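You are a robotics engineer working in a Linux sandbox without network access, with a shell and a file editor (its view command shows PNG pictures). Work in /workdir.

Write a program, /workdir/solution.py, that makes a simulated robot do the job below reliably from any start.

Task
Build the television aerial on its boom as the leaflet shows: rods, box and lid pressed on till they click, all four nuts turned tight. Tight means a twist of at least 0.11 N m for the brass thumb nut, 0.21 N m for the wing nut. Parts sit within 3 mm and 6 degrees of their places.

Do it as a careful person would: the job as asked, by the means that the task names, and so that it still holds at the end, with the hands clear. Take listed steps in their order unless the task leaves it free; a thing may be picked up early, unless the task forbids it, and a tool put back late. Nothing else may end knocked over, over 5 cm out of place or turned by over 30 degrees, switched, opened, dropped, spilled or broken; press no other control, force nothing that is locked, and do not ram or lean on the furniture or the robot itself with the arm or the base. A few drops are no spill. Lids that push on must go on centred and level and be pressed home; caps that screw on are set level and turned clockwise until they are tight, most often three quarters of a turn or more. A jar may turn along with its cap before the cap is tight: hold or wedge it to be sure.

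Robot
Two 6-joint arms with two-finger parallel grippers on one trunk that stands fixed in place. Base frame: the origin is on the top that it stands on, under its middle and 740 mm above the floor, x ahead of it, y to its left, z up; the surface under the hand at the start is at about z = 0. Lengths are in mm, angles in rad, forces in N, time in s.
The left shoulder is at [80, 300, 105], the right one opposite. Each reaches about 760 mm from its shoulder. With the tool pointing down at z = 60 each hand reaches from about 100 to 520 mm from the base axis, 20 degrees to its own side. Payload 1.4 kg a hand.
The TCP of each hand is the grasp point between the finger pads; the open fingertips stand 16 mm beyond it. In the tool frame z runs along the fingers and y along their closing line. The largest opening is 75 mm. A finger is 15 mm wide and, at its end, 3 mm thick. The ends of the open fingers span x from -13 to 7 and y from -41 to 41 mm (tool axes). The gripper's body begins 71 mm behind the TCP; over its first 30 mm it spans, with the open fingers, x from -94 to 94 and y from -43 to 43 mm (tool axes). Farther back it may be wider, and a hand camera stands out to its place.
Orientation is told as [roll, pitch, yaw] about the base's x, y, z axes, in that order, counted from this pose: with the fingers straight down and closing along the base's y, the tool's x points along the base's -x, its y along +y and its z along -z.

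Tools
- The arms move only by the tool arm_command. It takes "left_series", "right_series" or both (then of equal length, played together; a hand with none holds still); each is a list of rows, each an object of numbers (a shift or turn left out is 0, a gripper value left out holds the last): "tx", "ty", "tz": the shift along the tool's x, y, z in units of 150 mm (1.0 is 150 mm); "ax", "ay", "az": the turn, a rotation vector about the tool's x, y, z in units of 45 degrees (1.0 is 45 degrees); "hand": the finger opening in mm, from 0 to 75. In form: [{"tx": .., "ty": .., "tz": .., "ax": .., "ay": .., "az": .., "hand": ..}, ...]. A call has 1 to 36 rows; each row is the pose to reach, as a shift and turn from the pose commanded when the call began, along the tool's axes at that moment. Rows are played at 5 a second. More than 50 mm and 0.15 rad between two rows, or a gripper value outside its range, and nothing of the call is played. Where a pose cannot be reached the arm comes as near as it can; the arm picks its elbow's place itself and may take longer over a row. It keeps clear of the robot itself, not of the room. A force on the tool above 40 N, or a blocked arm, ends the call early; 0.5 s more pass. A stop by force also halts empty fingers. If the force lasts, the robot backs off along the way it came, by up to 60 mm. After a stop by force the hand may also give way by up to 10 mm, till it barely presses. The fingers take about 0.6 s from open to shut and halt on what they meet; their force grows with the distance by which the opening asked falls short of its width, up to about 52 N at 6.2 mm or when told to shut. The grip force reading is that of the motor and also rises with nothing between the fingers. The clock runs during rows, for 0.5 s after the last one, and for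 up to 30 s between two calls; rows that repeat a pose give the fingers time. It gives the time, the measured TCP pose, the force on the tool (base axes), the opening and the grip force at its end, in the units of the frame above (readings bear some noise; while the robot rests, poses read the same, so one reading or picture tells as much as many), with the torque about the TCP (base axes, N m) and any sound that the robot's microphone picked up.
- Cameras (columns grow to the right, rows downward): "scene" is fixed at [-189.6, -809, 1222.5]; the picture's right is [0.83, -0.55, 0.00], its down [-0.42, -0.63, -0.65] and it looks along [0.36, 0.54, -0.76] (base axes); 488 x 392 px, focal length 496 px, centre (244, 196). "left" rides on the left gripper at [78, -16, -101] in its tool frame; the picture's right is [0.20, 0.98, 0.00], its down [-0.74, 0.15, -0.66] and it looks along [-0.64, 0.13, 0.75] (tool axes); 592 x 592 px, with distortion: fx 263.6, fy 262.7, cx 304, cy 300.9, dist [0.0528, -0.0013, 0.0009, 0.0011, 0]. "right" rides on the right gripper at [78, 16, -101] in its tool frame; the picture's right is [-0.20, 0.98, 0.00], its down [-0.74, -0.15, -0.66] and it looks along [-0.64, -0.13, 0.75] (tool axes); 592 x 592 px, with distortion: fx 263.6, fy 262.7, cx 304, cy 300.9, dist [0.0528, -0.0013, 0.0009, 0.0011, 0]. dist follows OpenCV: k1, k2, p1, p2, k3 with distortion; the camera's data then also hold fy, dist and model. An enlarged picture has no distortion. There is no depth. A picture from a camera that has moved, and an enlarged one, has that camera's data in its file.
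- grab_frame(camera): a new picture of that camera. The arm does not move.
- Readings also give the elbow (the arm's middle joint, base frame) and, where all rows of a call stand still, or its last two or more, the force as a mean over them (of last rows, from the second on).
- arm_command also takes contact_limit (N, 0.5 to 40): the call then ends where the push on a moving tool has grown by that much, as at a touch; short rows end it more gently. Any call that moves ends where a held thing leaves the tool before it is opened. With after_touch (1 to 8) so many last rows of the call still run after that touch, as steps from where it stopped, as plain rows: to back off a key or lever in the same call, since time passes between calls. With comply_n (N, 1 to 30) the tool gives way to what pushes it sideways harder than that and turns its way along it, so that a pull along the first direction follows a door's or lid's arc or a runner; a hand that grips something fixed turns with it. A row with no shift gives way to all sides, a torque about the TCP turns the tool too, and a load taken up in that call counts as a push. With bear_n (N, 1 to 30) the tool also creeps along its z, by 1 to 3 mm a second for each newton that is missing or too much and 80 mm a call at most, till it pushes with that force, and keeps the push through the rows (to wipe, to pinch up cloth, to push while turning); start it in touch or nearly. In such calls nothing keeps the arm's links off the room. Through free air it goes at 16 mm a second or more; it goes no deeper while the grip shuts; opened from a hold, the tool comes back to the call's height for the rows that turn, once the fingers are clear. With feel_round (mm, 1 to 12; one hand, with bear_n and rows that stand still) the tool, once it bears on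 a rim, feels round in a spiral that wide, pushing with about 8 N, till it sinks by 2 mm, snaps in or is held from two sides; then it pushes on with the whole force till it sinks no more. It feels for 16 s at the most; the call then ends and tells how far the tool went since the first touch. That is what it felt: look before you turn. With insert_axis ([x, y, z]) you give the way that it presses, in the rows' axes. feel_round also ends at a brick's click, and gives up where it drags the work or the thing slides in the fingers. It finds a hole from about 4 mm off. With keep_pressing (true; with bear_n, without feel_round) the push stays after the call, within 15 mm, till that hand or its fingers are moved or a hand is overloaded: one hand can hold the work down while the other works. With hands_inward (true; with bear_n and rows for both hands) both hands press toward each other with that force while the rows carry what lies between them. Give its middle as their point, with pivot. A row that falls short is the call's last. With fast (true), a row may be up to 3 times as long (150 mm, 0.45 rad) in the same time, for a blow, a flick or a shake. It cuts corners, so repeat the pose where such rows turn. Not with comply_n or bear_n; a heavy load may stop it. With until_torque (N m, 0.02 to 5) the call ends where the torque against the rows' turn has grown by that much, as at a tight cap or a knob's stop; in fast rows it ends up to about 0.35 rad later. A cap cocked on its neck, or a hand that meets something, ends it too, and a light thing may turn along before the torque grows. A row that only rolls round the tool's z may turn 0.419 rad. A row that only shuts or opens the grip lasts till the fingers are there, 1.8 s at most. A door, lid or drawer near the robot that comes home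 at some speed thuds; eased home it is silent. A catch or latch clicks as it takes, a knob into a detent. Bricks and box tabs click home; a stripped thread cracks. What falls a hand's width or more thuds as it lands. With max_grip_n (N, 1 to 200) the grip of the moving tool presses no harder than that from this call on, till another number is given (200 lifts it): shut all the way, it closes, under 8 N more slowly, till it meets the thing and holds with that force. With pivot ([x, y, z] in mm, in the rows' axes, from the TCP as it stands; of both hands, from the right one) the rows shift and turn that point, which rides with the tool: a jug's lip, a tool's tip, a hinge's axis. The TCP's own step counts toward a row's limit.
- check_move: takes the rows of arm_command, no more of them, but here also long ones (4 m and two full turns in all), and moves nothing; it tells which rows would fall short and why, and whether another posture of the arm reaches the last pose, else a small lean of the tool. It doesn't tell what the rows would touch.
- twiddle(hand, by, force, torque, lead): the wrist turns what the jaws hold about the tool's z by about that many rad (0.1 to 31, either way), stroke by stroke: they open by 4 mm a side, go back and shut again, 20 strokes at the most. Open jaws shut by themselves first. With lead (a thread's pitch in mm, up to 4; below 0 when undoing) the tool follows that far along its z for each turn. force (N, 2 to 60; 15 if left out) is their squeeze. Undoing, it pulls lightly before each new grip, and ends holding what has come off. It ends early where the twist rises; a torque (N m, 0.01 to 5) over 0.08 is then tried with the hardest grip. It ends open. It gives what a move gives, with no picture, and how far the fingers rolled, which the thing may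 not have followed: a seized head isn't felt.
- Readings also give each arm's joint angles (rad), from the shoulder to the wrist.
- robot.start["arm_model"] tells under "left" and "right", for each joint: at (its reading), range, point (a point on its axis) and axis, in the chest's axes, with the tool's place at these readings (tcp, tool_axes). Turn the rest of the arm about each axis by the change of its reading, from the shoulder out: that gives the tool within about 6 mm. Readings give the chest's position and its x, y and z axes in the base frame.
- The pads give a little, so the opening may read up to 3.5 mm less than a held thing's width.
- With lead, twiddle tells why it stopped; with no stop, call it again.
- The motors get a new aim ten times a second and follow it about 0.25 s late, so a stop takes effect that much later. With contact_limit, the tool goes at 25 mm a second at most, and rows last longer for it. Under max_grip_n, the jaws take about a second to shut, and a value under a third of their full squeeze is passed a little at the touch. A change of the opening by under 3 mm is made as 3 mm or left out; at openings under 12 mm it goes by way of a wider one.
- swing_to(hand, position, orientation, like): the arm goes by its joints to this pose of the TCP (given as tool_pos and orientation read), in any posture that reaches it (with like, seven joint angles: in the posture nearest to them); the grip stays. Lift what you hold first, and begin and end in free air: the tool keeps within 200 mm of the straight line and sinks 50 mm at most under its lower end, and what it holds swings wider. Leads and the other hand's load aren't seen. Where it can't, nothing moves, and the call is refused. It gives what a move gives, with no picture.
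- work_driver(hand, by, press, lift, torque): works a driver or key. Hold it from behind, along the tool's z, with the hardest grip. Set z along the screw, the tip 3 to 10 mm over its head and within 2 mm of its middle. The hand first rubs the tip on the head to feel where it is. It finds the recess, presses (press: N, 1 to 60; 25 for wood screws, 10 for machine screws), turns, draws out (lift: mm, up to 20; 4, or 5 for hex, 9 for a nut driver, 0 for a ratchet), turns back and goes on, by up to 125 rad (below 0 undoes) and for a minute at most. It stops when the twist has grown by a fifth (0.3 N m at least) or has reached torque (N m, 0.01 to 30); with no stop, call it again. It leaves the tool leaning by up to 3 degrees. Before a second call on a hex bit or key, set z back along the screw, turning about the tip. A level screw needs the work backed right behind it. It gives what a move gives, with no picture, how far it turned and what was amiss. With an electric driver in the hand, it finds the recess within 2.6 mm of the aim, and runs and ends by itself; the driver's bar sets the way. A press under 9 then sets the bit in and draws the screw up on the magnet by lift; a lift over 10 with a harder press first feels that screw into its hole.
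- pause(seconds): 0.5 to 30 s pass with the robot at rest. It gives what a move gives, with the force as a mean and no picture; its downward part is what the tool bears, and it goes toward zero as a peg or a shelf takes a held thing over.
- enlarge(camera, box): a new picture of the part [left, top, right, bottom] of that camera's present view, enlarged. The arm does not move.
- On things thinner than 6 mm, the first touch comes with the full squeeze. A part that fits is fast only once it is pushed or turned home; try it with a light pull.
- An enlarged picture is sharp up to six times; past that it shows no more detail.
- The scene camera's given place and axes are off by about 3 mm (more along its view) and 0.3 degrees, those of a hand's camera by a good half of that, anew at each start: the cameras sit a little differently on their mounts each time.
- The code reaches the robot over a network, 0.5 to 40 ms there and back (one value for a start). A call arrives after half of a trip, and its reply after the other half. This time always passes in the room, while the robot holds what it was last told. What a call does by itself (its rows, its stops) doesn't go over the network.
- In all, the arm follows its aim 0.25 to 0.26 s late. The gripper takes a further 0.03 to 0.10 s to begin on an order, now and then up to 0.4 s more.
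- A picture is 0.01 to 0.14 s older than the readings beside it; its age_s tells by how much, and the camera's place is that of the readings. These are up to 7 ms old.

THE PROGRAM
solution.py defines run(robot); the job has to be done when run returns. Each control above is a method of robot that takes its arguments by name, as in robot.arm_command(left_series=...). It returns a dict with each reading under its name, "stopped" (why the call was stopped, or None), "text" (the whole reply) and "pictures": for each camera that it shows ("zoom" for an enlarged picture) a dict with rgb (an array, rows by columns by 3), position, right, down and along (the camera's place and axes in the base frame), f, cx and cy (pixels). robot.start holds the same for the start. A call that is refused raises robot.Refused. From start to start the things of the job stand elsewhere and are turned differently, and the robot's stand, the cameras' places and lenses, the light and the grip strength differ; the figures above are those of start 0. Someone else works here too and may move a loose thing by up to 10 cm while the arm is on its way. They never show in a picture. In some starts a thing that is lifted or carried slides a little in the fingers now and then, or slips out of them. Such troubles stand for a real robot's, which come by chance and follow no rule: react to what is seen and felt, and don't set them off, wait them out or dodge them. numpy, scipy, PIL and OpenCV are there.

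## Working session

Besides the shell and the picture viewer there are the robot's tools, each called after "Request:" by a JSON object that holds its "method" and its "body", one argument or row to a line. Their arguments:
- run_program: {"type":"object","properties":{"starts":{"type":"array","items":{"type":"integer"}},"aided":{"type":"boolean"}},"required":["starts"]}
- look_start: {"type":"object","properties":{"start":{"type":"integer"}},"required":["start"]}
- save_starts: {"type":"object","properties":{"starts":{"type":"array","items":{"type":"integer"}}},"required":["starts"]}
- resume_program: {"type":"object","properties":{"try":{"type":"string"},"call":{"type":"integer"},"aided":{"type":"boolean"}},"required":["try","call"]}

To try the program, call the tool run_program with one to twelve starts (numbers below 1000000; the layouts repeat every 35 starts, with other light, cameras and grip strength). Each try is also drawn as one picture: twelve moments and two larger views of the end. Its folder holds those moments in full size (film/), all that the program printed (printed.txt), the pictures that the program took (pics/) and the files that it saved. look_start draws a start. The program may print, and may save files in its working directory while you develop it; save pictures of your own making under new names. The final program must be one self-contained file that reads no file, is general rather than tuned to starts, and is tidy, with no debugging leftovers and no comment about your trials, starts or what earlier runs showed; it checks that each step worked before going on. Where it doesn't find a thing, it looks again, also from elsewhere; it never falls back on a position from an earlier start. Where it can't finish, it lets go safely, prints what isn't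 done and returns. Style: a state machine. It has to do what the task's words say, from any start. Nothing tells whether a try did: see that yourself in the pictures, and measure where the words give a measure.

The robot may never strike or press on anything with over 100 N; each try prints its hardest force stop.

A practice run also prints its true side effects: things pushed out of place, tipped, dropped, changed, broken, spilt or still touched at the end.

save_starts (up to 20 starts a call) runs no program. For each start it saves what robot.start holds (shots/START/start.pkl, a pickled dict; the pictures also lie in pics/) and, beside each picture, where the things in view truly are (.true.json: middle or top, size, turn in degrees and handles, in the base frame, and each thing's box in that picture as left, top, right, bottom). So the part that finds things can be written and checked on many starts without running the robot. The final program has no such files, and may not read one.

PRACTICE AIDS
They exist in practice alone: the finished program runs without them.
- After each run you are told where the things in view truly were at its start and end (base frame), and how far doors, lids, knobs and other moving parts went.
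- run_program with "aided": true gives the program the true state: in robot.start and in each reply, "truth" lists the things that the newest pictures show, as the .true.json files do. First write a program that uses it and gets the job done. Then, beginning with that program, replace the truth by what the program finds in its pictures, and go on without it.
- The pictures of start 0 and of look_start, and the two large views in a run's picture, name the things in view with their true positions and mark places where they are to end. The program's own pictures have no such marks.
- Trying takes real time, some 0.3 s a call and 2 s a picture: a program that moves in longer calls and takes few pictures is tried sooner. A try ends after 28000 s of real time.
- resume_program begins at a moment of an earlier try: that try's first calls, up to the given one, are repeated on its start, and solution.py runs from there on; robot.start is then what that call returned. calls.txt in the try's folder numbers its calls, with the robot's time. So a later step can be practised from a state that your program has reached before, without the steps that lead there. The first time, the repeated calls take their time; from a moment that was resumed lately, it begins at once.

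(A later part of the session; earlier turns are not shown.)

```bash
cd /workdir; cat src/j_hands.py src/k_mount.py
```

```text
# ---------------------------------------------------------------------------
# Taking parts up, setting them down and pushing them
# ---------------------------------------------------------------------------

GRIP = 30.0                                  # N


class Load:
    """A part in a hand.  G is the tool's pose in the part's frame."""

    def __init__(self, cell, part, hold):
        self.cell, self.part, self.kind, self.arm, self.grasp = cell, part, part.kind, hold.arm, hold.grasp
        self.opening, self.G = hold.opening, inv(part.pose) @ hold.arm.pose
        self.origin, self.width = hold.arm.pose, hold.arm.opening + 1

    @property
    def points(self):
        return carry(inv(self.G), self.kind.skin)

    @property
    def gone(self):
        return self.arm.opening < min(2.0, self.width - 2)

    def hand(self):
        return gripper(round(self.arm.opening + 1)), self.arm.pose

    def moved(self, stopped):
        self.part.pose = self.arm.pose @ inv(self.G)
        if stopped or self.gone:
            raise Trouble(f"a move with the {self.kind.name} was stopped: {stopped or 'it is gone'}")

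    def move(self, T, **options):
        self.moved(self.arm.glide(T, **options))

    def lift(self, least=0.0):
        """Raise the part straight up, until it is above whatever is under it."""
        rise = max(least, 10 - self.cell.obstacles(self.arm).tight.clearance(self.points, self.arm.pose))
        if rise > 0:
            self.moved(self.arm.withdraw(min(rise, 70) * Z))

    def carry_to(self, T):
        q, margin = self.arm.solve(T)
        if margin < 0:
            raise NoWay("a pose is out of reach")
        self.cell.travel(self.arm, q, self.points)
        self.moved(None)

    def squared(self):
        """G, with the gripped faces flat on the pads and midway between them."""
        own = min((inv(twin @ self.grasp.pose) @ self.G for twin in self.kind.twins), key=lambda M: norm(rotvec(M[:3, :3])))
        pinch = (0, 0, TIP - 4)
        M = pose(pinch) @ turn(unit(cross(Y, own[1, :3])), angle_between(Y, own[1, :3])) @ pose(np.negative(pinch))
        return self.G @ M @ shift(0, -(own @ M)[1, 3], 0)

    def examine(self, view, starts, slide_mm, turn_deg):
        """Find how the part sits in the hand.  Returns whether it shows there."""
        axes = self.arm.pose[:3, :3]
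        doubt = np.linalg.inv(trust((slide_mm, 0.6, slide_mm), (2, turn_deg, 2), axes))
        fits = []
        for G in starts:
            expected = self.arm.pose @ inv(G)
            about = lever(expected[:3, 3] - carry(self.arm.pose, (0, 0, TIP - 4)))
            fits.append(seek(self.kind.shape, expected, view, about @ doubt @ about.T, [self.hand()], 300))
        found = max(fits, key=lambda f: f.score)
        if found.score > 0.5:
            self.part.pose, self.G = found.pose, inv(found.pose) @ self.arm.pose
        return found.score > 0.5

    def check(self, *guesses):
        """Look how the part sits in the hand: it may have slid or swung there."""
        if self.examine(self.arm.look(self.close_up(), 1.3), [*guesses, self.G], 2.0, 5.0):
            return
        pinch = shift(0, 0, TIP - 4)
        swings = [self.squared() @ pinch @ turn(Y, angle * DEG) @ inv(pinch) for angle in (0, 15, -15, 32, -32, 55, -55)]
        if not self.examine(self.arm.look(self.close_up(), 1.7), swings, 4.0, 8.0):
            raise Trouble(f"the {self.kind.name} does not show in the hand")

    def close_up(self):
        """Points round what the camera needs to see of the part."""
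        points = self.points[np.linalg.norm(self.points - (0, 0, TIP), axis=1) < 55]
        return carry(self.arm.pose, points)


class Hands(Cell):
    def approach(self, part, hold):
        """Bring the hand near a part and look.  Returns whether the part still lies as it did."""
        arm, before = hold.arm, part.pose
        self.travel(arm, arm.solve(hold.hover)[0], hand=hold.opening)
        view = arm.look()
        found = refind(part, view, self.blockers(arm), self.floor(part.core))
        if found.score > 0.55:
            hold.follow(part, found.pose)
        else:
            self.forget(part)
        self.notice(arm, view, without=part)
        moved, reachable = gap(before, part.pose), arm.solve(hold.tool)[1] > -0.01
        if part not in self.parts or not reachable:
            self.failed_holds.append(hold.tool)
        return part in self.parts and reachable and norm(moved[:2]) < 8 and norm(moved[3:]) < 0.2

    def close_on(self, part, hold):
        """Go the last way to a part and shut the fingers on it.  Returns the load."""
        arm = hold.arm
        stopped = arm.glide(hold.tool @ shift(0, 0, -14), step_mm=20)
        near = carry(part.pose, part.kind.skin)
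        view = arm.look(near[np.linalg.norm(near - hold.tool[:3, 3], axis=1) < 60], 1.35)
        about = lever(part.pose[:3, 3] - hold.tool[:3, 3])
        found = seek(part.kind.shape, part.pose, view, about @ np.linalg.inv(trust(2, (0.6, 0.6, 2))) @ about.T, self.blockers(arm))
        if found.score > 0.6:
            hold.follow(part, found.pose)
        elif found.score < 0.3 and found.seen > 60:
            raise Trouble(f"the {part.kind.name} is no longer under the hand")
        goal = shift(0, 0, -0.3 * arm.height_doubt) @ hold.tool
        stopped = stopped or arm.glide(goal, step_mm=5)
        arm.settle(goal)
        if stopped or apart(arm.pose, goal)[0] > 3.5 + arm.height_doubt:
            raise Trouble(f"the fingers met something at the {part.kind.name}")
        arm.grip(0, max_grip_n=GRIP)
        load = Load(self, part, hold)
        if not hold.grasp.width - 4 < load.width < 2 * span(part.kind, load.G, 3) + 3:
            raise Trouble(f"the fingers did not shut on the {part.kind.name}")
        part.held = True
        return load

    def bring_over(self, load, P):
        """Carry the load to above a place.  Returns whether the place is still free, and the part sits as it did."""
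        arm, before = load.arm, load.G
        load.carry_to(shift(0, 0, 30) @ P @ load.G)
        load.check()
        self.notice(arm, arm.look())
        distance, angle = apart(before, load.G)
        return distance < 3 and angle < 0.1 and self.obstacles(arm).tight.clearance(load.kind.skin, P) > -0.5

    def set_down(self, load, P):
        arm, T = load.arm, P @ load.G
        near = shift(0, 0, 5) @ T
        way = np.r_[line_between(arm.pose, near, 15), line_between(near, shift(0, 0, -1) @ T, 3)]
        load.moved(arm.follow(arm.solve(way)[0]))
        self.let_go(load, -HOVER * T[:3, 2])
        load.part.pose = load.kind.settled(P)

    def put_back(self, load):
        """Lower the load where it was taken up until it touches, however it sits in the hand."""
        arm = load.arm
        if apart(arm.pose, load.origin)[0] > 45:
            load.carry_to(shift(0, 0, 35) @ load.origin)
        arm.glide(shift(0, 0, 1.5) @ load.origin, step_mm=4, contact_limit=14)
        load.part.pose = arm.pose @ inv(load.G)
        self.let_go(load, -HOVER * arm.pose[:3, 2])

    def let_go(self, load, way):
        load.arm.grip(max(load.opening, min(load.arm.opening + 8, 75)))
        load.part.held = False
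        load.arm.withdraw(way)

    def back_off(self, arm):
        """Open the fingers a little and draw the hand out, along itself or upward."""
        if arm.hand == 0:
            arm.grip(min(arm.opening + 14, 75))
        for way in (-35 * arm.pose[:3, 2], 35 * Z, 20 * Z):
            if self.obstacles(arm).far_clearance(arm.q, arm.pose, arm.opening) < 20:
                arm.withdraw(way)

    def push(self, part, hold):
        """Set the shut fingers down beside a part or on it, and move them along, bearing down lightly."""
        for way, force in ((hold.off, 0), (0 * Z, 0), (0 * Z, 2), (hold.way, 2)):
            if hold.arm.glide(pose(way) @ hold.tool, step_mm=6, push=-force * Z):
                raise Trouble(f"the fingers met something as they pushed the {part.kind.name}")
        part.pose = pose(hold.way) @ part.pose
        hold.arm.withdraw(1.3 * hold.off - 4 * unit(hold.way))

    def find_boom_at(self, seat, view, boom, doubt, hidden_by, guide=None):
        """The boom's pose as it shows round a seat, or None.  It is told by all that is on it, or by one kind of part."""
        shape, others = self.assembly(seat.part)
        place = np.eye(4)
        if guide:
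            others = [part for part in self.parts if part.mounted and part.kind is not guide]
            shape, place = guide.shape, next(inv(self.boom) @ part.pose for part in self.parts if part.mounted and part.kind is guide)
            hidden_by = hidden_by + [(BOOM, boom)]
        hidden_by = hidden_by + [(part.kind.shape, boom @ inv(self.boom) @ part.pose) for part in others]
        about = lever((boom @ place - seat.pose(boom))[:3, 3])
        found = seek(shape, boom @ place, view, about @ np.linalg.inv(doubt) @ about.T, hidden_by)
        return found.pose @ inv(place) if found.score > 0.45 else None

    def find_at_seat(self, arm, seat, T):
        """Look for a part on its seat or on the way to it, where it was last known to have the pose T.

        Returns its pose in the seat's frame, or None."""
        kind, place = seat.kind, seat.pose(self.boom)
        view = arm.look(carry(place, slab((-55, 55), (-60, 60), 10)), 1.0)
        blockers = self.blockers(arm, seat.part)
        boom = self.find_boom_at(seat, view, self.boom, trust(2.5, 0.6), [blockers[0], (kind.shape, place)])
        place = place if boom is None else seat.pose(boom)
        yaw = math.atan2(*(inv(place) @ T)[1::-1, 0])
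        yaws = (yaw + np.array([0, 30, -30, 60, -60, 90]) * DEG if kind is WING_NUT else [0.0])
        for heights, doubt in (((0,), trust(1.2, (2, 2, 6))), ((seat.stop + 3, seat.entry, seat.entry / 2), trust(3, 6))):
            fits = [seek(kind.shape, place @ shift(0, 0, height) @ turn(Z, a), view, np.linalg.inv(doubt), blockers, 250)
                    for height in heights for a in yaws]
            found = max(fits, key=lambda f: f.score)
            if found.score > 0.55:
                return inv(place) @ found.pose
        return None


def refind(part, view, blockers, floor):
    """Fit a part that has been seen before, and may lie a little off from there."""
    slid = slide(part.kind.shape, [part.pose], view, 6 + 1.5 * view.height_doubt, blockers)
    starts = [part.pose] + slid + [part.kind.dropped(T, view, floor) for T in slid]
    return max((fit_lying(part.kind, T, view, blockers, floor, 3.0, 300, 0.62) for T in starts), key=lambda found: found.score)


# ---------------------------------------------------------------------------
# Bringing a held part onto its seat
# ---------------------------------------------------------------------------

FIRST_ROLL = -1.75                           # rad: the wrist's roll when it begins to turn a nut


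class Search:
    """How likely the way in lies at each offset from where the pictures show it."""
    GRID = np.stack(np.mgrid[-3:3.1:0.25, -3:3.1:0.25], -1).reshape(-1, 2)
    CATCH = 0.9                              # mm by which a part may miss, and still go in

    def __init__(self):
        self.odds = (1 + (self.GRID ** 2).sum(1) / 2) ** -2.5

    def catches(self, across, axes=(1, 1)):
        return 0.85 / (1 + (np.linalg.norm((self.GRID - across) * axes, axis=-1) / self.CATCH) ** 6)

    def best(self):
        return self.GRID[np.argmax(self.catches(self.GRID[:, None]) @ self.odds)]

    def missed(self, across, axes=(1, 1)):
        self.odds = self.odds * (1 - self.catches(across, axes))


class Fitter:
    """Is guided by pictures that show both the part and what it goes on.  boom is the boom's pose as this arm meets it."""

    def __init__(self, cell, load, seat):
        self.cell, self.load, self.arm, self.seat, self.boom = cell, load, load.arm, seat, cell.boom
        self.twin, self.arm.heard = np.eye(4), ""

    def can_reach(self):
        """Choose which way round the part goes on.  Returns whether the hand can take it there, held as it is."""
        seat, twins = self.seat, self.load.kind.twins
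        if seat.fixing == "screws":
            twins = [turn(Z, yaw * DEG) for yaw in range(0, 360, 5)]
        lowest = 0.0 if seat.fixing == "clicks" else 2.5
        tools = np.array([seat.pose(self.cell.boom) @ shift(0, 0, lowest) @ twin @ self.load.G for twin in twins])
        costs = access_cost(self.cell.obstacles(self.arm), from_above(tools, seat.entry + 5, 20), self.load.opening)
        if seat.fixing == "screws":
            costs += 5 * np.abs(self.arm.roll(self.arm.solve(tools)[0]) - FIRST_ROLL)
        self.twin = twins[np.argmin(costs)]
        return np.isfinite(costs.min())

    def tool_at(self, height):
        """The tool's pose with the part so high above its seat."""
        return self.seat.pose(self.boom) @ shift(0, 0, height) @ self.twin @ self.load.G

    def offset(self):
        """The nudge of the part's key point from its place, along the boom's axes."""
        key = shift(*self.seat.key)
        return gap(key, inv(self.seat.pose(self.boom)) @ self.arm.pose @ inv(self.load.G) @ inv(self.twin) @ key)

    @property
    def height(self):
        return self.offset()[2]

    def slopes(self):
        """How the offset changes with each joint."""
        key = carry(self.load.part.pose @ inv(self.twin), self.seat.key)
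        return np.kron(np.eye(2), self.boom[:3, :3].T) @ lever(key - self.arm.pose[:3, 3]) @ self.arm.jacobian(self.arm.q)

    def find_boom(self, view, doubt, guide=None):
        hidden_by = [(self.load.kind.shape, self.load.part.pose), self.load.hand()]
        found = self.cell.find_boom_at(self.seat, view, self.boom, doubt, hidden_by, guide)
        self.boom = self.boom if found is None else found
        return found is not None

    def look_close(self, doubt_mm=1.2):
        seat = np.clip(self.load.kind.skin, (-42, -42, -15), (42, 42, 0))
        if self.load.kind in (BASE, REFLECTOR, ROD):
            seat = np.r_[seat, [(0, -50, 0), (0, 42, 0)]]
        view = self.arm.look(np.r_[self.load.close_up(), carry(self.seat.pose(self.boom), seat)], 1.1)
        if not self.load.examine(view, [self.load.G], 0.6, 1.0):
            self.load.check()
        on_base = self.load.kind in (DIPOLE, BOARD, THUMB_NUT)
        if doubt_mm > 2 or not on_base:
            self.find_boom(view, trust((doubt_mm, doubt_mm, 0.1), 0.1))
        if on_base:
            self.find_boom(view, trust((1.0, 1.0, 0.1), 0.1), BASE)

    def hover(self):
        """Carry the part to above its seat, and look at both."""
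        points = carry(self.seat.pose(self.boom), self.load.kind.skin)
        self.load.carry_to(self.tool_at(max(self.seat.entry + 14, 8 - self.cell.obstacles(self.arm).loose.above(points).min())))
        self.load.check()
        if not any(self.find_boom(self.arm.look(), trust(mm, 0.6)) for mm in (2.0, 5.0)):
            raise Trouble("the boom does not show under the hand")

    def steer(self, across, height):
        """Move the key point by the fewest joints: the wrist's for the side, the shoulder's for the height."""
        off, J = self.offset(), self.slopes()
        miss = np.r_[np.subtract(across, off[:2]), height - off[2], -off[5]]
        miss[2:] *= np.abs(miss[2:]) > (1.2, 0.009 if self.seat.fixing != "screws" else np.inf)
        joints = [3, 4] + [1] * bool(miss[2]) + [5] * bool(miss[3])
        rows = [0, 1] + [2] * bool(miss[2]) + [5] * bool(miss[3])
        steps = np.zeros(6)
        steps[joints] = np.linalg.solve(J[np.ix_(rows, joints)], miss[np.minimum(rows, 3)])
        self.load.moved(self.arm.inch(steps))
        return np.abs(steps).max() > JUMP / 2

    def shoulder_step(self, height):
        """The shoulder alone raises or lowers the part nearly on its line."""
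        return np.eye(6)[1] * (height - self.height) / self.slopes()[2, 1]

    def line_up(self, across):
        """Hold the part just above its entry, so that it will come down this far beside the middle."""
        entry = self.seat.entry
        for doubt_mm in (2.5, 1.2, 1.2, 1.2, 1.2):
            self.look_close(doubt_mm)
            off, drift = self.offset(), self.slopes()[:2, 1] / self.slopes()[2, 1]
            if norm(off[3:5]) > 0.06:
                self.load.move(self.tool_at(entry + 3.5), step_mm=4, step_rad=0.03)
                continue
            close = norm(off[:2] - (off[2] - entry) * drift - across) < 0.45 and off[2] > entry
            if close and (abs(off[5]) < 0.015 or self.seat.fixing == "screws") or not self.steer(across + 2.5 * drift, entry + 2.5):
                return

    def enter(self):
        """Get the part onto its studs or into its hole, and down to its stop.

        A picture tells depth worst.  Where the part lands on the entry's rim, its height is known from that touch."""
        entry, stop, lifted, search = self.seat.entry, self.seat.stop, 0.0, Search()
        self.load.move(self.tool_at(entry + 3), step_mm=4, step_rad=0.03)
        for _ in range(14):
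            self.line_up(search.best())
            self.load.moved(self.arm.follow(self.arm.q + np.outer((0.5, 1), self.shoulder_step(entry - 5.5))))
            self.look_close()
            if self.height > entry - 2.8 and "snap" not in self.arm.heard:
                lift = np.clip(lifted + self.height + 0.4 - entry, -2, 2) - lifted
                sight = carry(self.arm.pose, self.arm.mount[:3, 3]) - self.seat.pose(self.boom)[:3, 3] - entry * Z
                self.boom, lifted = pose(sight * lift / sight[2]) @ self.boom, lifted + lift
                search.missed(self.offset()[:2])
                self.load.moved(self.arm.inch(self.shoulder_step(entry + 2.5)))
                continue
            self.load.move(self.tool_at(stop - 2), step_mm=3)
            self.look_close()
            if self.height < stop + 2.8 or "snap" in self.arm.heard:
                return
            search.missed(self.offset()[:2], (0, 1) if self.seat.fixing == "clicks" else (1, 1))
            self.load.move(self.tool_at(entry + 3), step_mm=3)
        raise Trouble(f"the {self.load.kind.name} does not go on")

    def press(self):
        """Returns whether the part has clicked home."""
        return "snap" in self.arm.heard or self.arm.press(self.tool_at(self.height))
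```

```bash
cd /workdir; cat src/d_arm.py src/l_screw.py
```

```text
# ---------------------------------------------------------------------------
# An arm: its kinematics, the errors of its readings, and moving it in spite of friction
# ---------------------------------------------------------------------------

LINKS = np.array([(0, 0, 0), (20, 0, 105), (0, 0, 264), (-60, 0, 245), (0, 0, 74), (0, 0, 0)], float)
WRIST_TO_TCP = np.array([44.0, 0.0, 166.4])
HAND_CORNERS = np.array([(100, 0, -104), (90, -35, -104), (-5, 50, -62), (-5, -50, -62), (0, 38, 0), (0, -38, 0),
                         (-95, 35, -75), (-95, -35, -75)])
STIFFNESS = np.array([80, 80, 80, 10, 10, 10.0])                    # N m / rad
PLAY = np.array([2.6, 0.5, 0.3, 1.0, 1.6, 0.7]) * 1e-3              # rad, between a motor and its link
JUMP = 5e-3                                                         # rad, of a joint that breaks loose
# Errors of the readings: six joint zeros (rad), the base's place (mm), and four joints' sag (rad / N m).
ERROR_MEAN = np.r_[np.zeros(9), np.array([0.04, 0.0, 0.40, 0.35]) * DEG]
ERROR_SPREAD = np.r_[np.array([0.5, 0.4, 0.4, 3, 2.5, 3]) * DEG, 2, 2, 1.5, np.array([0.025, 0.04, 0.15, 0.3]) * DEG]


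class Trouble(Exception):
    """A step has not gone as planned."""


class NoWay(Trouble):
    """A move could not be planned, so nothing has moved."""


def turns_about(axis, angles):
    """Rotation matrices about the x, y or z axis (0, 1 or 2)."""
    i, j = (axis + 1) % 3, (axis + 2) % 3
    R = np.zeros(np.shape(angles) + (3, 3))
    R[..., axis, axis] = 1
    R[..., i, i] = R[..., j, j] = np.cos(angles)
    R[..., j, i] = np.sin(angles)
    R[..., i, j] = -np.sin(angles)
    return R


class Kinematics:
    """All methods take one posture or pose, or a stack of them."""

    def __init__(self, model, chest):
        joints = [0, 1, 3, 4, 5, 6]
        self.base = np.r_[np.add(model["point"][0], chest)[:2], 0.0]
        self.mirror = math.copysign(1, self.base[1])
        self.limits = np.array(model["range"])[joints].T
        self.signs = np.array([-self.mirror, 1, 1, 1, -self.mirror, -self.mirror])
        self.home = np.array(model["at"])[joints]
        self.errors = ERROR_MEAN.copy()

    @property
    def foot_shift(self):
        """The readings are trued to the TCP's place in the home posture: the arm's foot is off by what the joint zeros do there."""
        read, true = self.chain(self.home + np.outer((0, 1), self.errors[:6]))[0][:, :3, 3]
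        return self.errors[6:9] + read - true

    def chain(self, q):
        """The tool's pose as the robot reckons it, and each joint's place and axis."""
        angles = (q - np.array([0, 0, 0, 0, math.pi / 2, 0])) * self.signs
        R, p, places, axes = np.eye(3), self.base + np.zeros(q.shape[:-1] + (3,)), [], []
        for i, axis in enumerate((2, 1, 1, 1, 0, 2)):
            p = p + R @ LINKS[i]
            R = R @ turns_about(axis, angles[..., i])
            places.append(p)
            axes.append(R[..., axis] * self.signs[i])
        T = np.zeros(q.shape[:-1] + (4, 4))
        T[..., :3, :3], T[..., :3, 3], T[..., 3, 3] = R, p + R @ WRIST_TO_TCP, 1
        return T, np.stack(places, -2), np.stack(axes, -2)

    def roll(self, q):
        """How far the hand is turned clockwise about its z."""
        return q[..., 5] * self.signs[5]

    def jacobian(self, q):
        T, places, axes = self.chain(q)
        return np.concatenate([np.cross(axes, T[..., None, :3, 3] - places), axes], -1).swapaxes(-1, -2)

    def own_clearance(self, q):
        """How far the hand and its camera are from the arm's own foot, shoulder and upper arm."""
        T, places, _ = self.chain(q)
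        P = carry_all(T, HAND_CORNERS * (1, self.mirror, 1))
        foot = np.linalg.norm(np.maximum(np.abs(P - self.base) - (35, 100, 52), 0), axis=-1) - 24
        P, upper = P - places[..., 1:2, :], (places[..., 2:3, :] - places[..., 1:2, :]) / LINKS[2, 2]
        across = P - upper * np.maximum(np.sum(P * upper, -1, keepdims=True), 0)
        return np.min([foot, np.linalg.norm(P, axis=-1) - 65, np.linalg.norm(across, axis=-1) - 37], axis=(0, -1))

    def strain(self, q, force):
        """How far beyond the posture the joints have to aim for the tool to push with this force (N)."""
        return np.sum(self.jacobian(q)[..., :3, :] * np.asarray(force)[..., None], -2) / 1000 / STIFFNESS

    def weight_torques(self, q):
        """Torques (N m) of the arm's own weight on its four middle joints."""
        T, places, axes = self.chain(q)
        ends = np.concatenate([places[..., 2:, :], T[..., None, :3, 3]], -2)
        middles, masses = (places[..., 1:, :] + ends) / 2, np.array([1.2, 1.0, 0.4, 0.4, 0.7])
        moments = [np.einsum("k,...kj->...j", masses[i:], middles[..., i:, :] - places[..., i + 1, None, :])
                   for i in range(4)]
        return np.sum(np.cross(np.stack(moments, -2), -9.81e-3 * Z) * axes[..., 1:5, :], -1)

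    def bend(self, q):
        """True joint angles less the read ones."""
        bend = self.errors[:6] + np.zeros_like(q)
        bend[..., 1:5] += self.errors[9:] * self.weight_torques(q)
        return bend

    def pose_at(self, q):
        """The tool's true pose at these readings."""
        T = self.chain(q + self.bend(q))[0]
        T[..., :3, 3] += self.foot_shift
        return T

    def error_slopes(self, q):
        """The tool's nudge for a unit of each error."""
        J = self.jacobian(q + self.bend(q))
        at_home = np.eye(6, 3) @ self.jacobian(self.home + self.errors[:6])[:3]
        return np.c_[J - at_home, np.eye(6, 3), J[:, 1:5] * self.weight_torques(q)]

    def solve(self, T):
        """The readings at which the tool truly has this pose, and their margin to the joints' ends (rad)."""
        R = T[..., :3, :3]
        x, y, z = np.moveaxis(T[..., :3, 3] - R @ WRIST_TO_TCP - self.base - self.foot_shift, -1, 0)
        azimuth = np.arctan2(y, x)
        R = turns_about(2, -azimuth) @ R
        pitch = np.arctan2(R[..., 0, 2], R[..., 2, 2]) % (2 * math.pi)
        out = np.hypot(x, y) - LINKS[4, 2] * np.sin(pitch) - LINKS[1, 0]
        up = z - LINKS[4, 2] * np.cos(pitch) - LINKS[1, 2]
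        upper, fore = norm(LINKS[2]), norm(LINKS[3])
        stretch = (out ** 2 + up ** 2 - upper ** 2 - fore ** 2) / (2 * upper * fore)
        fold = np.arccos(np.clip(stretch, -1, 1))
        shoulder = np.arctan2(out, up) - np.arctan2(fore * np.sin(fold), upper + fore * np.cos(fold))
        elbow = fold - math.atan2(LINKS[3, 0], LINKS[3, 2])
        q = np.stack([azimuth, shoulder, elbow, pitch - shoulder - elbow, -np.arcsin(np.clip(R[..., 1, 2], -1, 1)),
                      np.arctan2(R[..., 1, 0], R[..., 1, 1])], -1) * self.signs
        q[..., 4] += math.pi / 2
        q -= self.bend(q - self.bend(q))
        margin = np.minimum(q - self.limits[0], self.limits[1] - q).min(-1)
        return q, np.minimum(margin, np.minimum(1.5 * (0.985 - stretch), shoulder + 0.75))


def line_between(A, B, step_mm=30.0, step_rad=0.1):
    """Poses along the straight way from A to B, without A."""
    d = gap(A, B)
    n = max(1, math.ceil(max(norm(d[:3]) / step_mm, norm(d[3:]) / step_rad)))
    return np.array([nudge(A, d * k / n) for k in range(1, n + 1)])


class Arm(Kinematics):
    """The motors stop short of their aim by their friction, so each row leads its goal by that much."""

    def __init__(self, robot, side):
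        super().__init__(robot.start["arm_model"][side], robot.start["chest position"])
        self.robot, self.side = robot, side
        self.mount = CAMERA[side]
        self.friction = np.array([4.5, 13, 11, 12, 11, 9]) * 1e-3
        self.droop = np.zeros(6)
        self.slack = np.zeros(6)              # on which side of its play each link is, -1 to 1
        self.motors, self.heard = None, ""
        self.trail = collections.deque(maxlen=20)   # the postures in which the last moves began, the latest first
        self.note(robot.start)
        self.aim, self.aim_known = self.motors.copy(), False
        self.hand = self.opening

    def note(self, reply):
        """Take over the readings of a reply."""
        motors = np.array(reply[self.side + "_joint angles"])[[0, 1, 3, 4, 5, 6]]
        if self.motors is not None:
            self.slack = np.clip(self.slack + (motors - self.motors) / PLAY, -1, 1)
        self.motors, self.q = motors, motors - PLAY * self.slack
        self.pose = self.pose_at(self.q)
        self.opening = reply[self.side + "_finger_gap"]
        self.force = np.array(reply.get(self.side + "_mean force", reply[self.side + "_contact_force"]))
        self.reply = reply

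    def call(self, tool, **arguments):
        try:
            reply = getattr(self.robot, tool)(**arguments)
        except self.robot.Refused as refusal:
            raise Trouble(f"{tool} was refused: {refusal}") from refusal
        self.heard += str(reply.get("heard") or "")
        if self.side + "_joint angles" in reply:
            self.note(reply)
        return reply

    def send(self, aims, hand=None, **options):
        """Play these joint aims as rows.  Returns why the robot stopped early, or None."""
        for first in range(0, len(aims), 36):
            chunk = np.array(aims[first:first + 36])
            rows = []
            for T in inv(self.chain(self.aim)[0]) @ self.chain(chunk)[0]:
                numbers = np.r_[T[:3, 3] / 150, rotvec(T[:3, :3]) / (45 * DEG)]
                rows.append(dict(zip(("tx", "ty", "tz", "ax", "ay", "az"), numbers.tolist())))
            if hand is not None:
                rows[0]["hand"] = self.hand = float(hand)
            reply = self.call("arm_command", **{self.side + "_series": rows}, **options)
            stopped = reply["stopped"] or next((key for key in reply if "out of reach" in key), None)
            self.aim = chunk[-1]
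            if stopped:
                self.aim, self.aim_known = self.motors.copy(), False
                return stopped
        return None

    def anchor(self):
        """Give the robot an absolute aim where the arm is now, since the errors of rows add up.  Only for free air."""
        aim = np.clip(self.motors - self.droop, self.limits[0] + 0.02, self.limits[1] - 0.02)
        T = self.chain(aim)[0]
        with contextlib.suppress(Trouble):
            reply = self.call("swing_to", hand=self.side, position=T[:3, 3].tolist(), like=np.insert(aim, 2, 0).tolist(),
                              orientation=Rotation.from_matrix(T[:3, :3] @ DOWN).as_euler("xyz").tolist())
            self.aim, self.aim_known = aim, not reply["stopped"]

    def follow(self, path, push=(0, 0, 0), free=False, **options):
        """Go through these postures.  push gives a force (N) to bear with, for all rows or for each."""
        path = np.atleast_2d(path)
        loads = self.strain(path, push)
        held, way, aims = self.q.copy(), np.zeros(6), []
        for q, load in zip(path, loads):
            moves = np.abs(q - held) > 2e-3
            way[moves], held[moves] = np.sign(q - held)[moves], q[moves]
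            aims.append(held + way * (self.friction + PLAY) + load - self.droop)
        rest = aims[-1] - way * self.friction
        before, rows = self.aim, []
        for aim in aims + [aims[-1], rest]:
            aim = np.clip(aim, self.limits[0] + 0.003, self.limits[1] - 0.003)
            distance, angle = apart(*self.chain(np.array([before, aim]))[0])
            n = 1 + int(max(distance / 44, angle / 0.13))
            rows += [before + (aim - before) * k / n for k in range(1, n + 1)]
            before = aim
        self.trail.appendleft(self.q)
        stopped = self.send(rows, **options)
        if free and self.aim_known:
            miss = self.q - path[-1]
            if np.abs(miss).max() > 0.035:
                self.aim_known = False
            else:
                far = np.abs(path[-1] - (path[-3] if len(path) > 2 else self.trail[0])) > 0.01
                self.friction = np.clip(self.friction - 0.15 * far * way * miss, 0.002, 0.04)
                self.droop += 0.15 * far * miss
        return stopped

    def glide(self, T, step_mm=30.0, step_rad=0.1, **options):
        """Take the tool to a pose along a straight line."""
        path, margin = self.solve(line_between(self.pose, T, step_mm, step_rad))
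        if margin.min() < -0.03:
            raise NoWay("a pose is out of reach")
        return self.follow(path, **options)

    def withdraw(self, way):
        """Take the hand away by a shift.  Where the arm cannot go straight on, the shoulder gains the height."""
        path, margin = self.solve(line_between(self.pose, pose(way) @ self.pose, 12))
        path = [self.q, *path[np.cumprod(margin > -0.01) > 0]]
        short = self.pose[2, 3] + way[2] - self.pose_at(path[-1])[2, 3]
        if short > 2:
            path += list(path[-1] + np.outer((0.5, 1), np.eye(6)[1] * short / self.jacobian(path[-1])[2, 1]))
        return self.follow(path[1:] or path)

    def inch(self, steps):
        """Turn single joints by a little.  They stick and then jump, so each is led more and more until it has gone."""
        way = np.sign(steps) * (np.abs(steps) > JUMP / 2)
        goal = self.q + steps
        for lead in (0.5, 0.7, 0.9, 1.1, 1.3, 1.6, 2.0, None):
            going = (way * (goal - self.q) > JUMP / 2) & (lead is not None)
            aim = np.where(going, goal + way * (PLAY + (lead or 0) * self.friction), self.motors) - self.droop
            stopped = way.any() and self.send([np.where(way != 0, aim, self.aim)])
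            if stopped or not going.any():
                return stopped

    def settle(self, T, within=1.2):
        """Correct what is left between the TCP and a place close by: by the wrist, and by one more joint for the depth."""
        for _ in range(3):
            miss, J = gap(self.pose, T)[:3], self.jacobian(self.q)[:3]
            deep = max((1, 2), key=lambda joint: abs(J[:, joint] @ self.pose[:3, 2]))
            joints = [3, 4] + [deep] * bool(abs(miss @ self.pose[:3, 2]) > max(within, 0.4 * self.height_doubt))
            steps = np.zeros(6)
            steps[joints] = np.clip(np.linalg.lstsq(J[:, joints], miss, rcond=None)[0], -0.04, 0.04)
            if norm(miss) < within or np.abs(steps).max() < JUMP / 2 or self.inch(steps):
                return

    def press(self, T):
        """Bear down at this pose harder and harder, until something snaps home.  Returns whether it has."""
        q = self.solve(T)[0]
        for force in range(9, 40, 3):
            if self.follow([q, q], push=-force * Z) or "snap" in self.heard:
                break
        self.follow([q, q], push=np.outer((force / 2 * self.aim_known, 0), -Z))
        return "snap" in self.heard

    def grip(self, opening, **options):
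        """Open or shut the fingers, and give them time to get there."""
        self.send([self.aim] * 4, hand=opening, **options)

    def look(self, points=None, border=1.15):
        """A picture of the hand's camera; enlarged round these points, if any are given."""
        box_px = None if points is None else self.frame_round(points, border)
        if box_px is None:
            view = View(self.call("grab_frame", camera=self.side)["pictures"][self.side])
        else:
            view = View(self.call("enlarge", camera=self.side, box=box_px)["pictures"]["zoom"])
        view.pose = self.pose @ self.mount
        view.height_doubt = self.height_doubt
        return view

    @property
    def height_doubt(self):
        """By how much the hand's height may be misjudged: the farther the arm is stretched, the more."""
        return max(1.3, (norm((self.pose[:3, 3] - self.base)[:2]) - 280) / 75)

    def frame_round(self, points, border):
        """The square part of the picture that holds these points, or None if that is most of it."""
        uv = self.lens.pixels(carry(inv(self.pose @ self.mount), points))
        low, high = np.clip(uv.min(0), 0, self.lens.size), np.clip(uv.max(0), 0, self.lens.size)
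        side = max(border * (high - low).max(), self.lens.size[0] / 6)
        if side > 0.75 * self.lens.size[0]:
            return None
        corner = np.clip((low + high - side) / 2, 0, self.lens.size - side)
        return [int(v) for v in (*corner, *(corner + side))]

    def lens(self):
        return View(self.robot.start["pictures"][self.side])


# ---------------------------------------------------------------------------
# Turning a nut tight
# ---------------------------------------------------------------------------

@dataclass
class Thread:
    pitch: float            # mm
    tight: float            # N m, as the task asks
    behind: float           # rad by which the pads lag the nut, so that their squeeze helps to turn it


THREADS = {WING_NUT: Thread(1.0, 0.21, 0.13), THUMB_NUT: Thread(0.7, 0.11, 0.0)}


class Winder:
    """Turns a nut that is on its stud, stroke by stroke.  nut is its pose as this arm meets it."""

    def __init__(self, cell, arm, seat):
        self.cell, self.arm, self.seat, self.kind, self.thread = cell, arm, seat, seat.kind, THREADS[seat.kind]
        self.grasp = next(grasp for grasp in GRASPS[seat.kind] if grasp.mounts)
        self.opening = self.grasp.width + 11
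        self.nut = self.upright(seat.part.pose)
        self.G = inv(self.nut) @ arm.pose
        self.wanted = 1.35 * self.thread.tight + STIFFNESS[5] * np.clip(arm.friction[5], 0.007, 0.016)   # as read

    @staticmethod
    def upright(T):
        return shift(0, 0, T[2, 3]) @ level(T)

    def twist(self):
        return self.arm.reply[self.arm.side + "_torque"][2]

    def turned(self, angle):
        return self.nut @ shift(0, 0, -self.thread.pitch * angle / (2 * math.pi)) @ turn(Z, -angle)

    def room(self):
        """The turns, from here to the end of the wrist's roll."""
        turns = np.arange(0.13, 4.4, 0.13)
        q, margin = self.arm.solve(np.array([self.turned(a) @ self.G for a in turns]))
        return turns[np.cumprod((margin > 0.0) & (self.arm.roll(q) < -FIRST_ROLL + 0.2)) > 0]

    def wind(self, turns, **options):
        """Turn the nut clockwise, bearing on it lightly.  Returns why the robot stopped early, or None."""
        path = self.arm.solve(np.array([self.turned(a) @ self.G for a in turns]))[0]
        stopped = self.arm.follow(path, push=-2.5 * Z, **options)
        short = (gap(self.turned(turns[-1]) @ self.G, self.arm.pose)[5] + 0.3) % (2 * math.pi) - 0.3
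        self.nut = self.turned(turns[-1] - short)
        return stopped

    def regrip(self, force, behind):
        """Let go of the nut, turn the hand back as far as it goes, and take hold again."""
        arm, G = self.arm, turn(Z, behind) @ self.grasp.pose
        arm.grip(self.opening)
        now = gap(self.nut @ G, arm.pose)[5]
        backs = np.arange(-0.5, 0.75, 1 / len(self.kind.twins)) * 2 * math.pi
        rolls = arm.roll(arm.q) - 0.92 * (backs - now)
        q, margin = arm.solve(np.array([self.nut @ turn(Z, back) @ G for back in backs]))
        back = backs[(margin > 0) & (arm.roll(q) > FIRST_ROLL - 0.2) & (np.abs(arm.roll(q) - rolls) < 1)].max()
        turns = np.linspace(now, back, 3 + int(abs(back - now) / 0.13))[1:]
        rises = np.minimum(4, 8 * np.minimum(np.abs(turns - now), np.abs(back - turns)))
        path = [self.nut @ shift(0, 0, rise) @ turn(Z, a) @ G for a, rise in zip(turns, rises)]
        stopped = arm.follow(arm.solve(np.array(path))[0])
        self.nut = self.nut @ turn(Z, back)
        self.look()
        arm.settle(self.nut @ G, 2.2)
        arm.grip(0, max_grip_n=force)
        self.G = inv(self.nut) @ arm.pose
        if stopped or abs(arm.opening - self.grasp.width + 1) > 3:
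            raise Trouble(f"the fingers did not shut on the {self.kind.name}")

    def come_down(self):
        """Bring the open hand from free air round a nut that has been let go, and take hold."""
        arm = self.arm
        twin = max(self.kind.twins, key=lambda twin: arm.solve(self.nut @ twin @ self.grasp.pose)[1])
        self.nut = self.nut @ twin
        self.cell.travel(arm, arm.solve(shift(0, 0, 30) @ self.nut @ self.grasp.pose)[0], hand=self.opening)
        self.look()
        if arm.glide(self.nut @ self.grasp.pose, step_mm=6):
            raise Trouble(f"the fingers met something at the {self.kind.name}")
        self.regrip(GRIP, 0.0)

    def look(self):
        view = self.arm.look(carry(self.nut, self.kind.skin), 1.6)
        doubt = np.linalg.inv(trust((1.5, 1.5, 1.0), (0.7, 0.7, 6 if self.kind is WING_NUT else 0.1)))
        found = seek(self.kind.shape, self.nut, view, doubt, self.cell.blockers(self.arm, self.seat.part))
        if found.score > 0.5:
            self.nut = self.upright(found.pose)

    def tighten(self):
        """Turn by small steps with the hardest grip.  Returns the greatest twist that has been read."""
        self.regrip(200, self.thread.behind)
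        twists = [0.0, 0.0]
        for angle in np.arange(0.06, min(self.room()[-1], 1.6), 0.06):
            q = self.arm.solve(self.turned(angle) @ self.G)[0]
            if self.arm.send([q + self.arm.strain(q, -2.5 * Z) - self.arm.droop] * 2):
                break
            twists.append(self.twist())
            means = np.convolve(twists, np.ones(3) / 3, "valid")
            if means[-1] > self.wanted or means[-1] < 0.7 * means.max() > 0.7 * self.thread.tight:
                break
        self.nut = self.turned(-gap(self.nut @ self.G, self.arm.pose)[5])
        self.arm.send([self.arm.motors - self.arm.droop])
        return np.convolve(twists + [0], np.ones(3) / 3, "valid").max()

    def run_down(self):
        for _ in range(40):
            turns = self.room()
            stopped = len(turns) and self.wind(turns, until_torque=0.5 * self.thread.tight)
            if (stopped or self.twist() > 0.7 * self.thread.tight) and self.tighten() > self.wanted - 0.03:
                return
            self.regrip(GRIP, self.thread.behind / 2)
        raise Trouble(f"the {self.kind.name} does not get tight")
```

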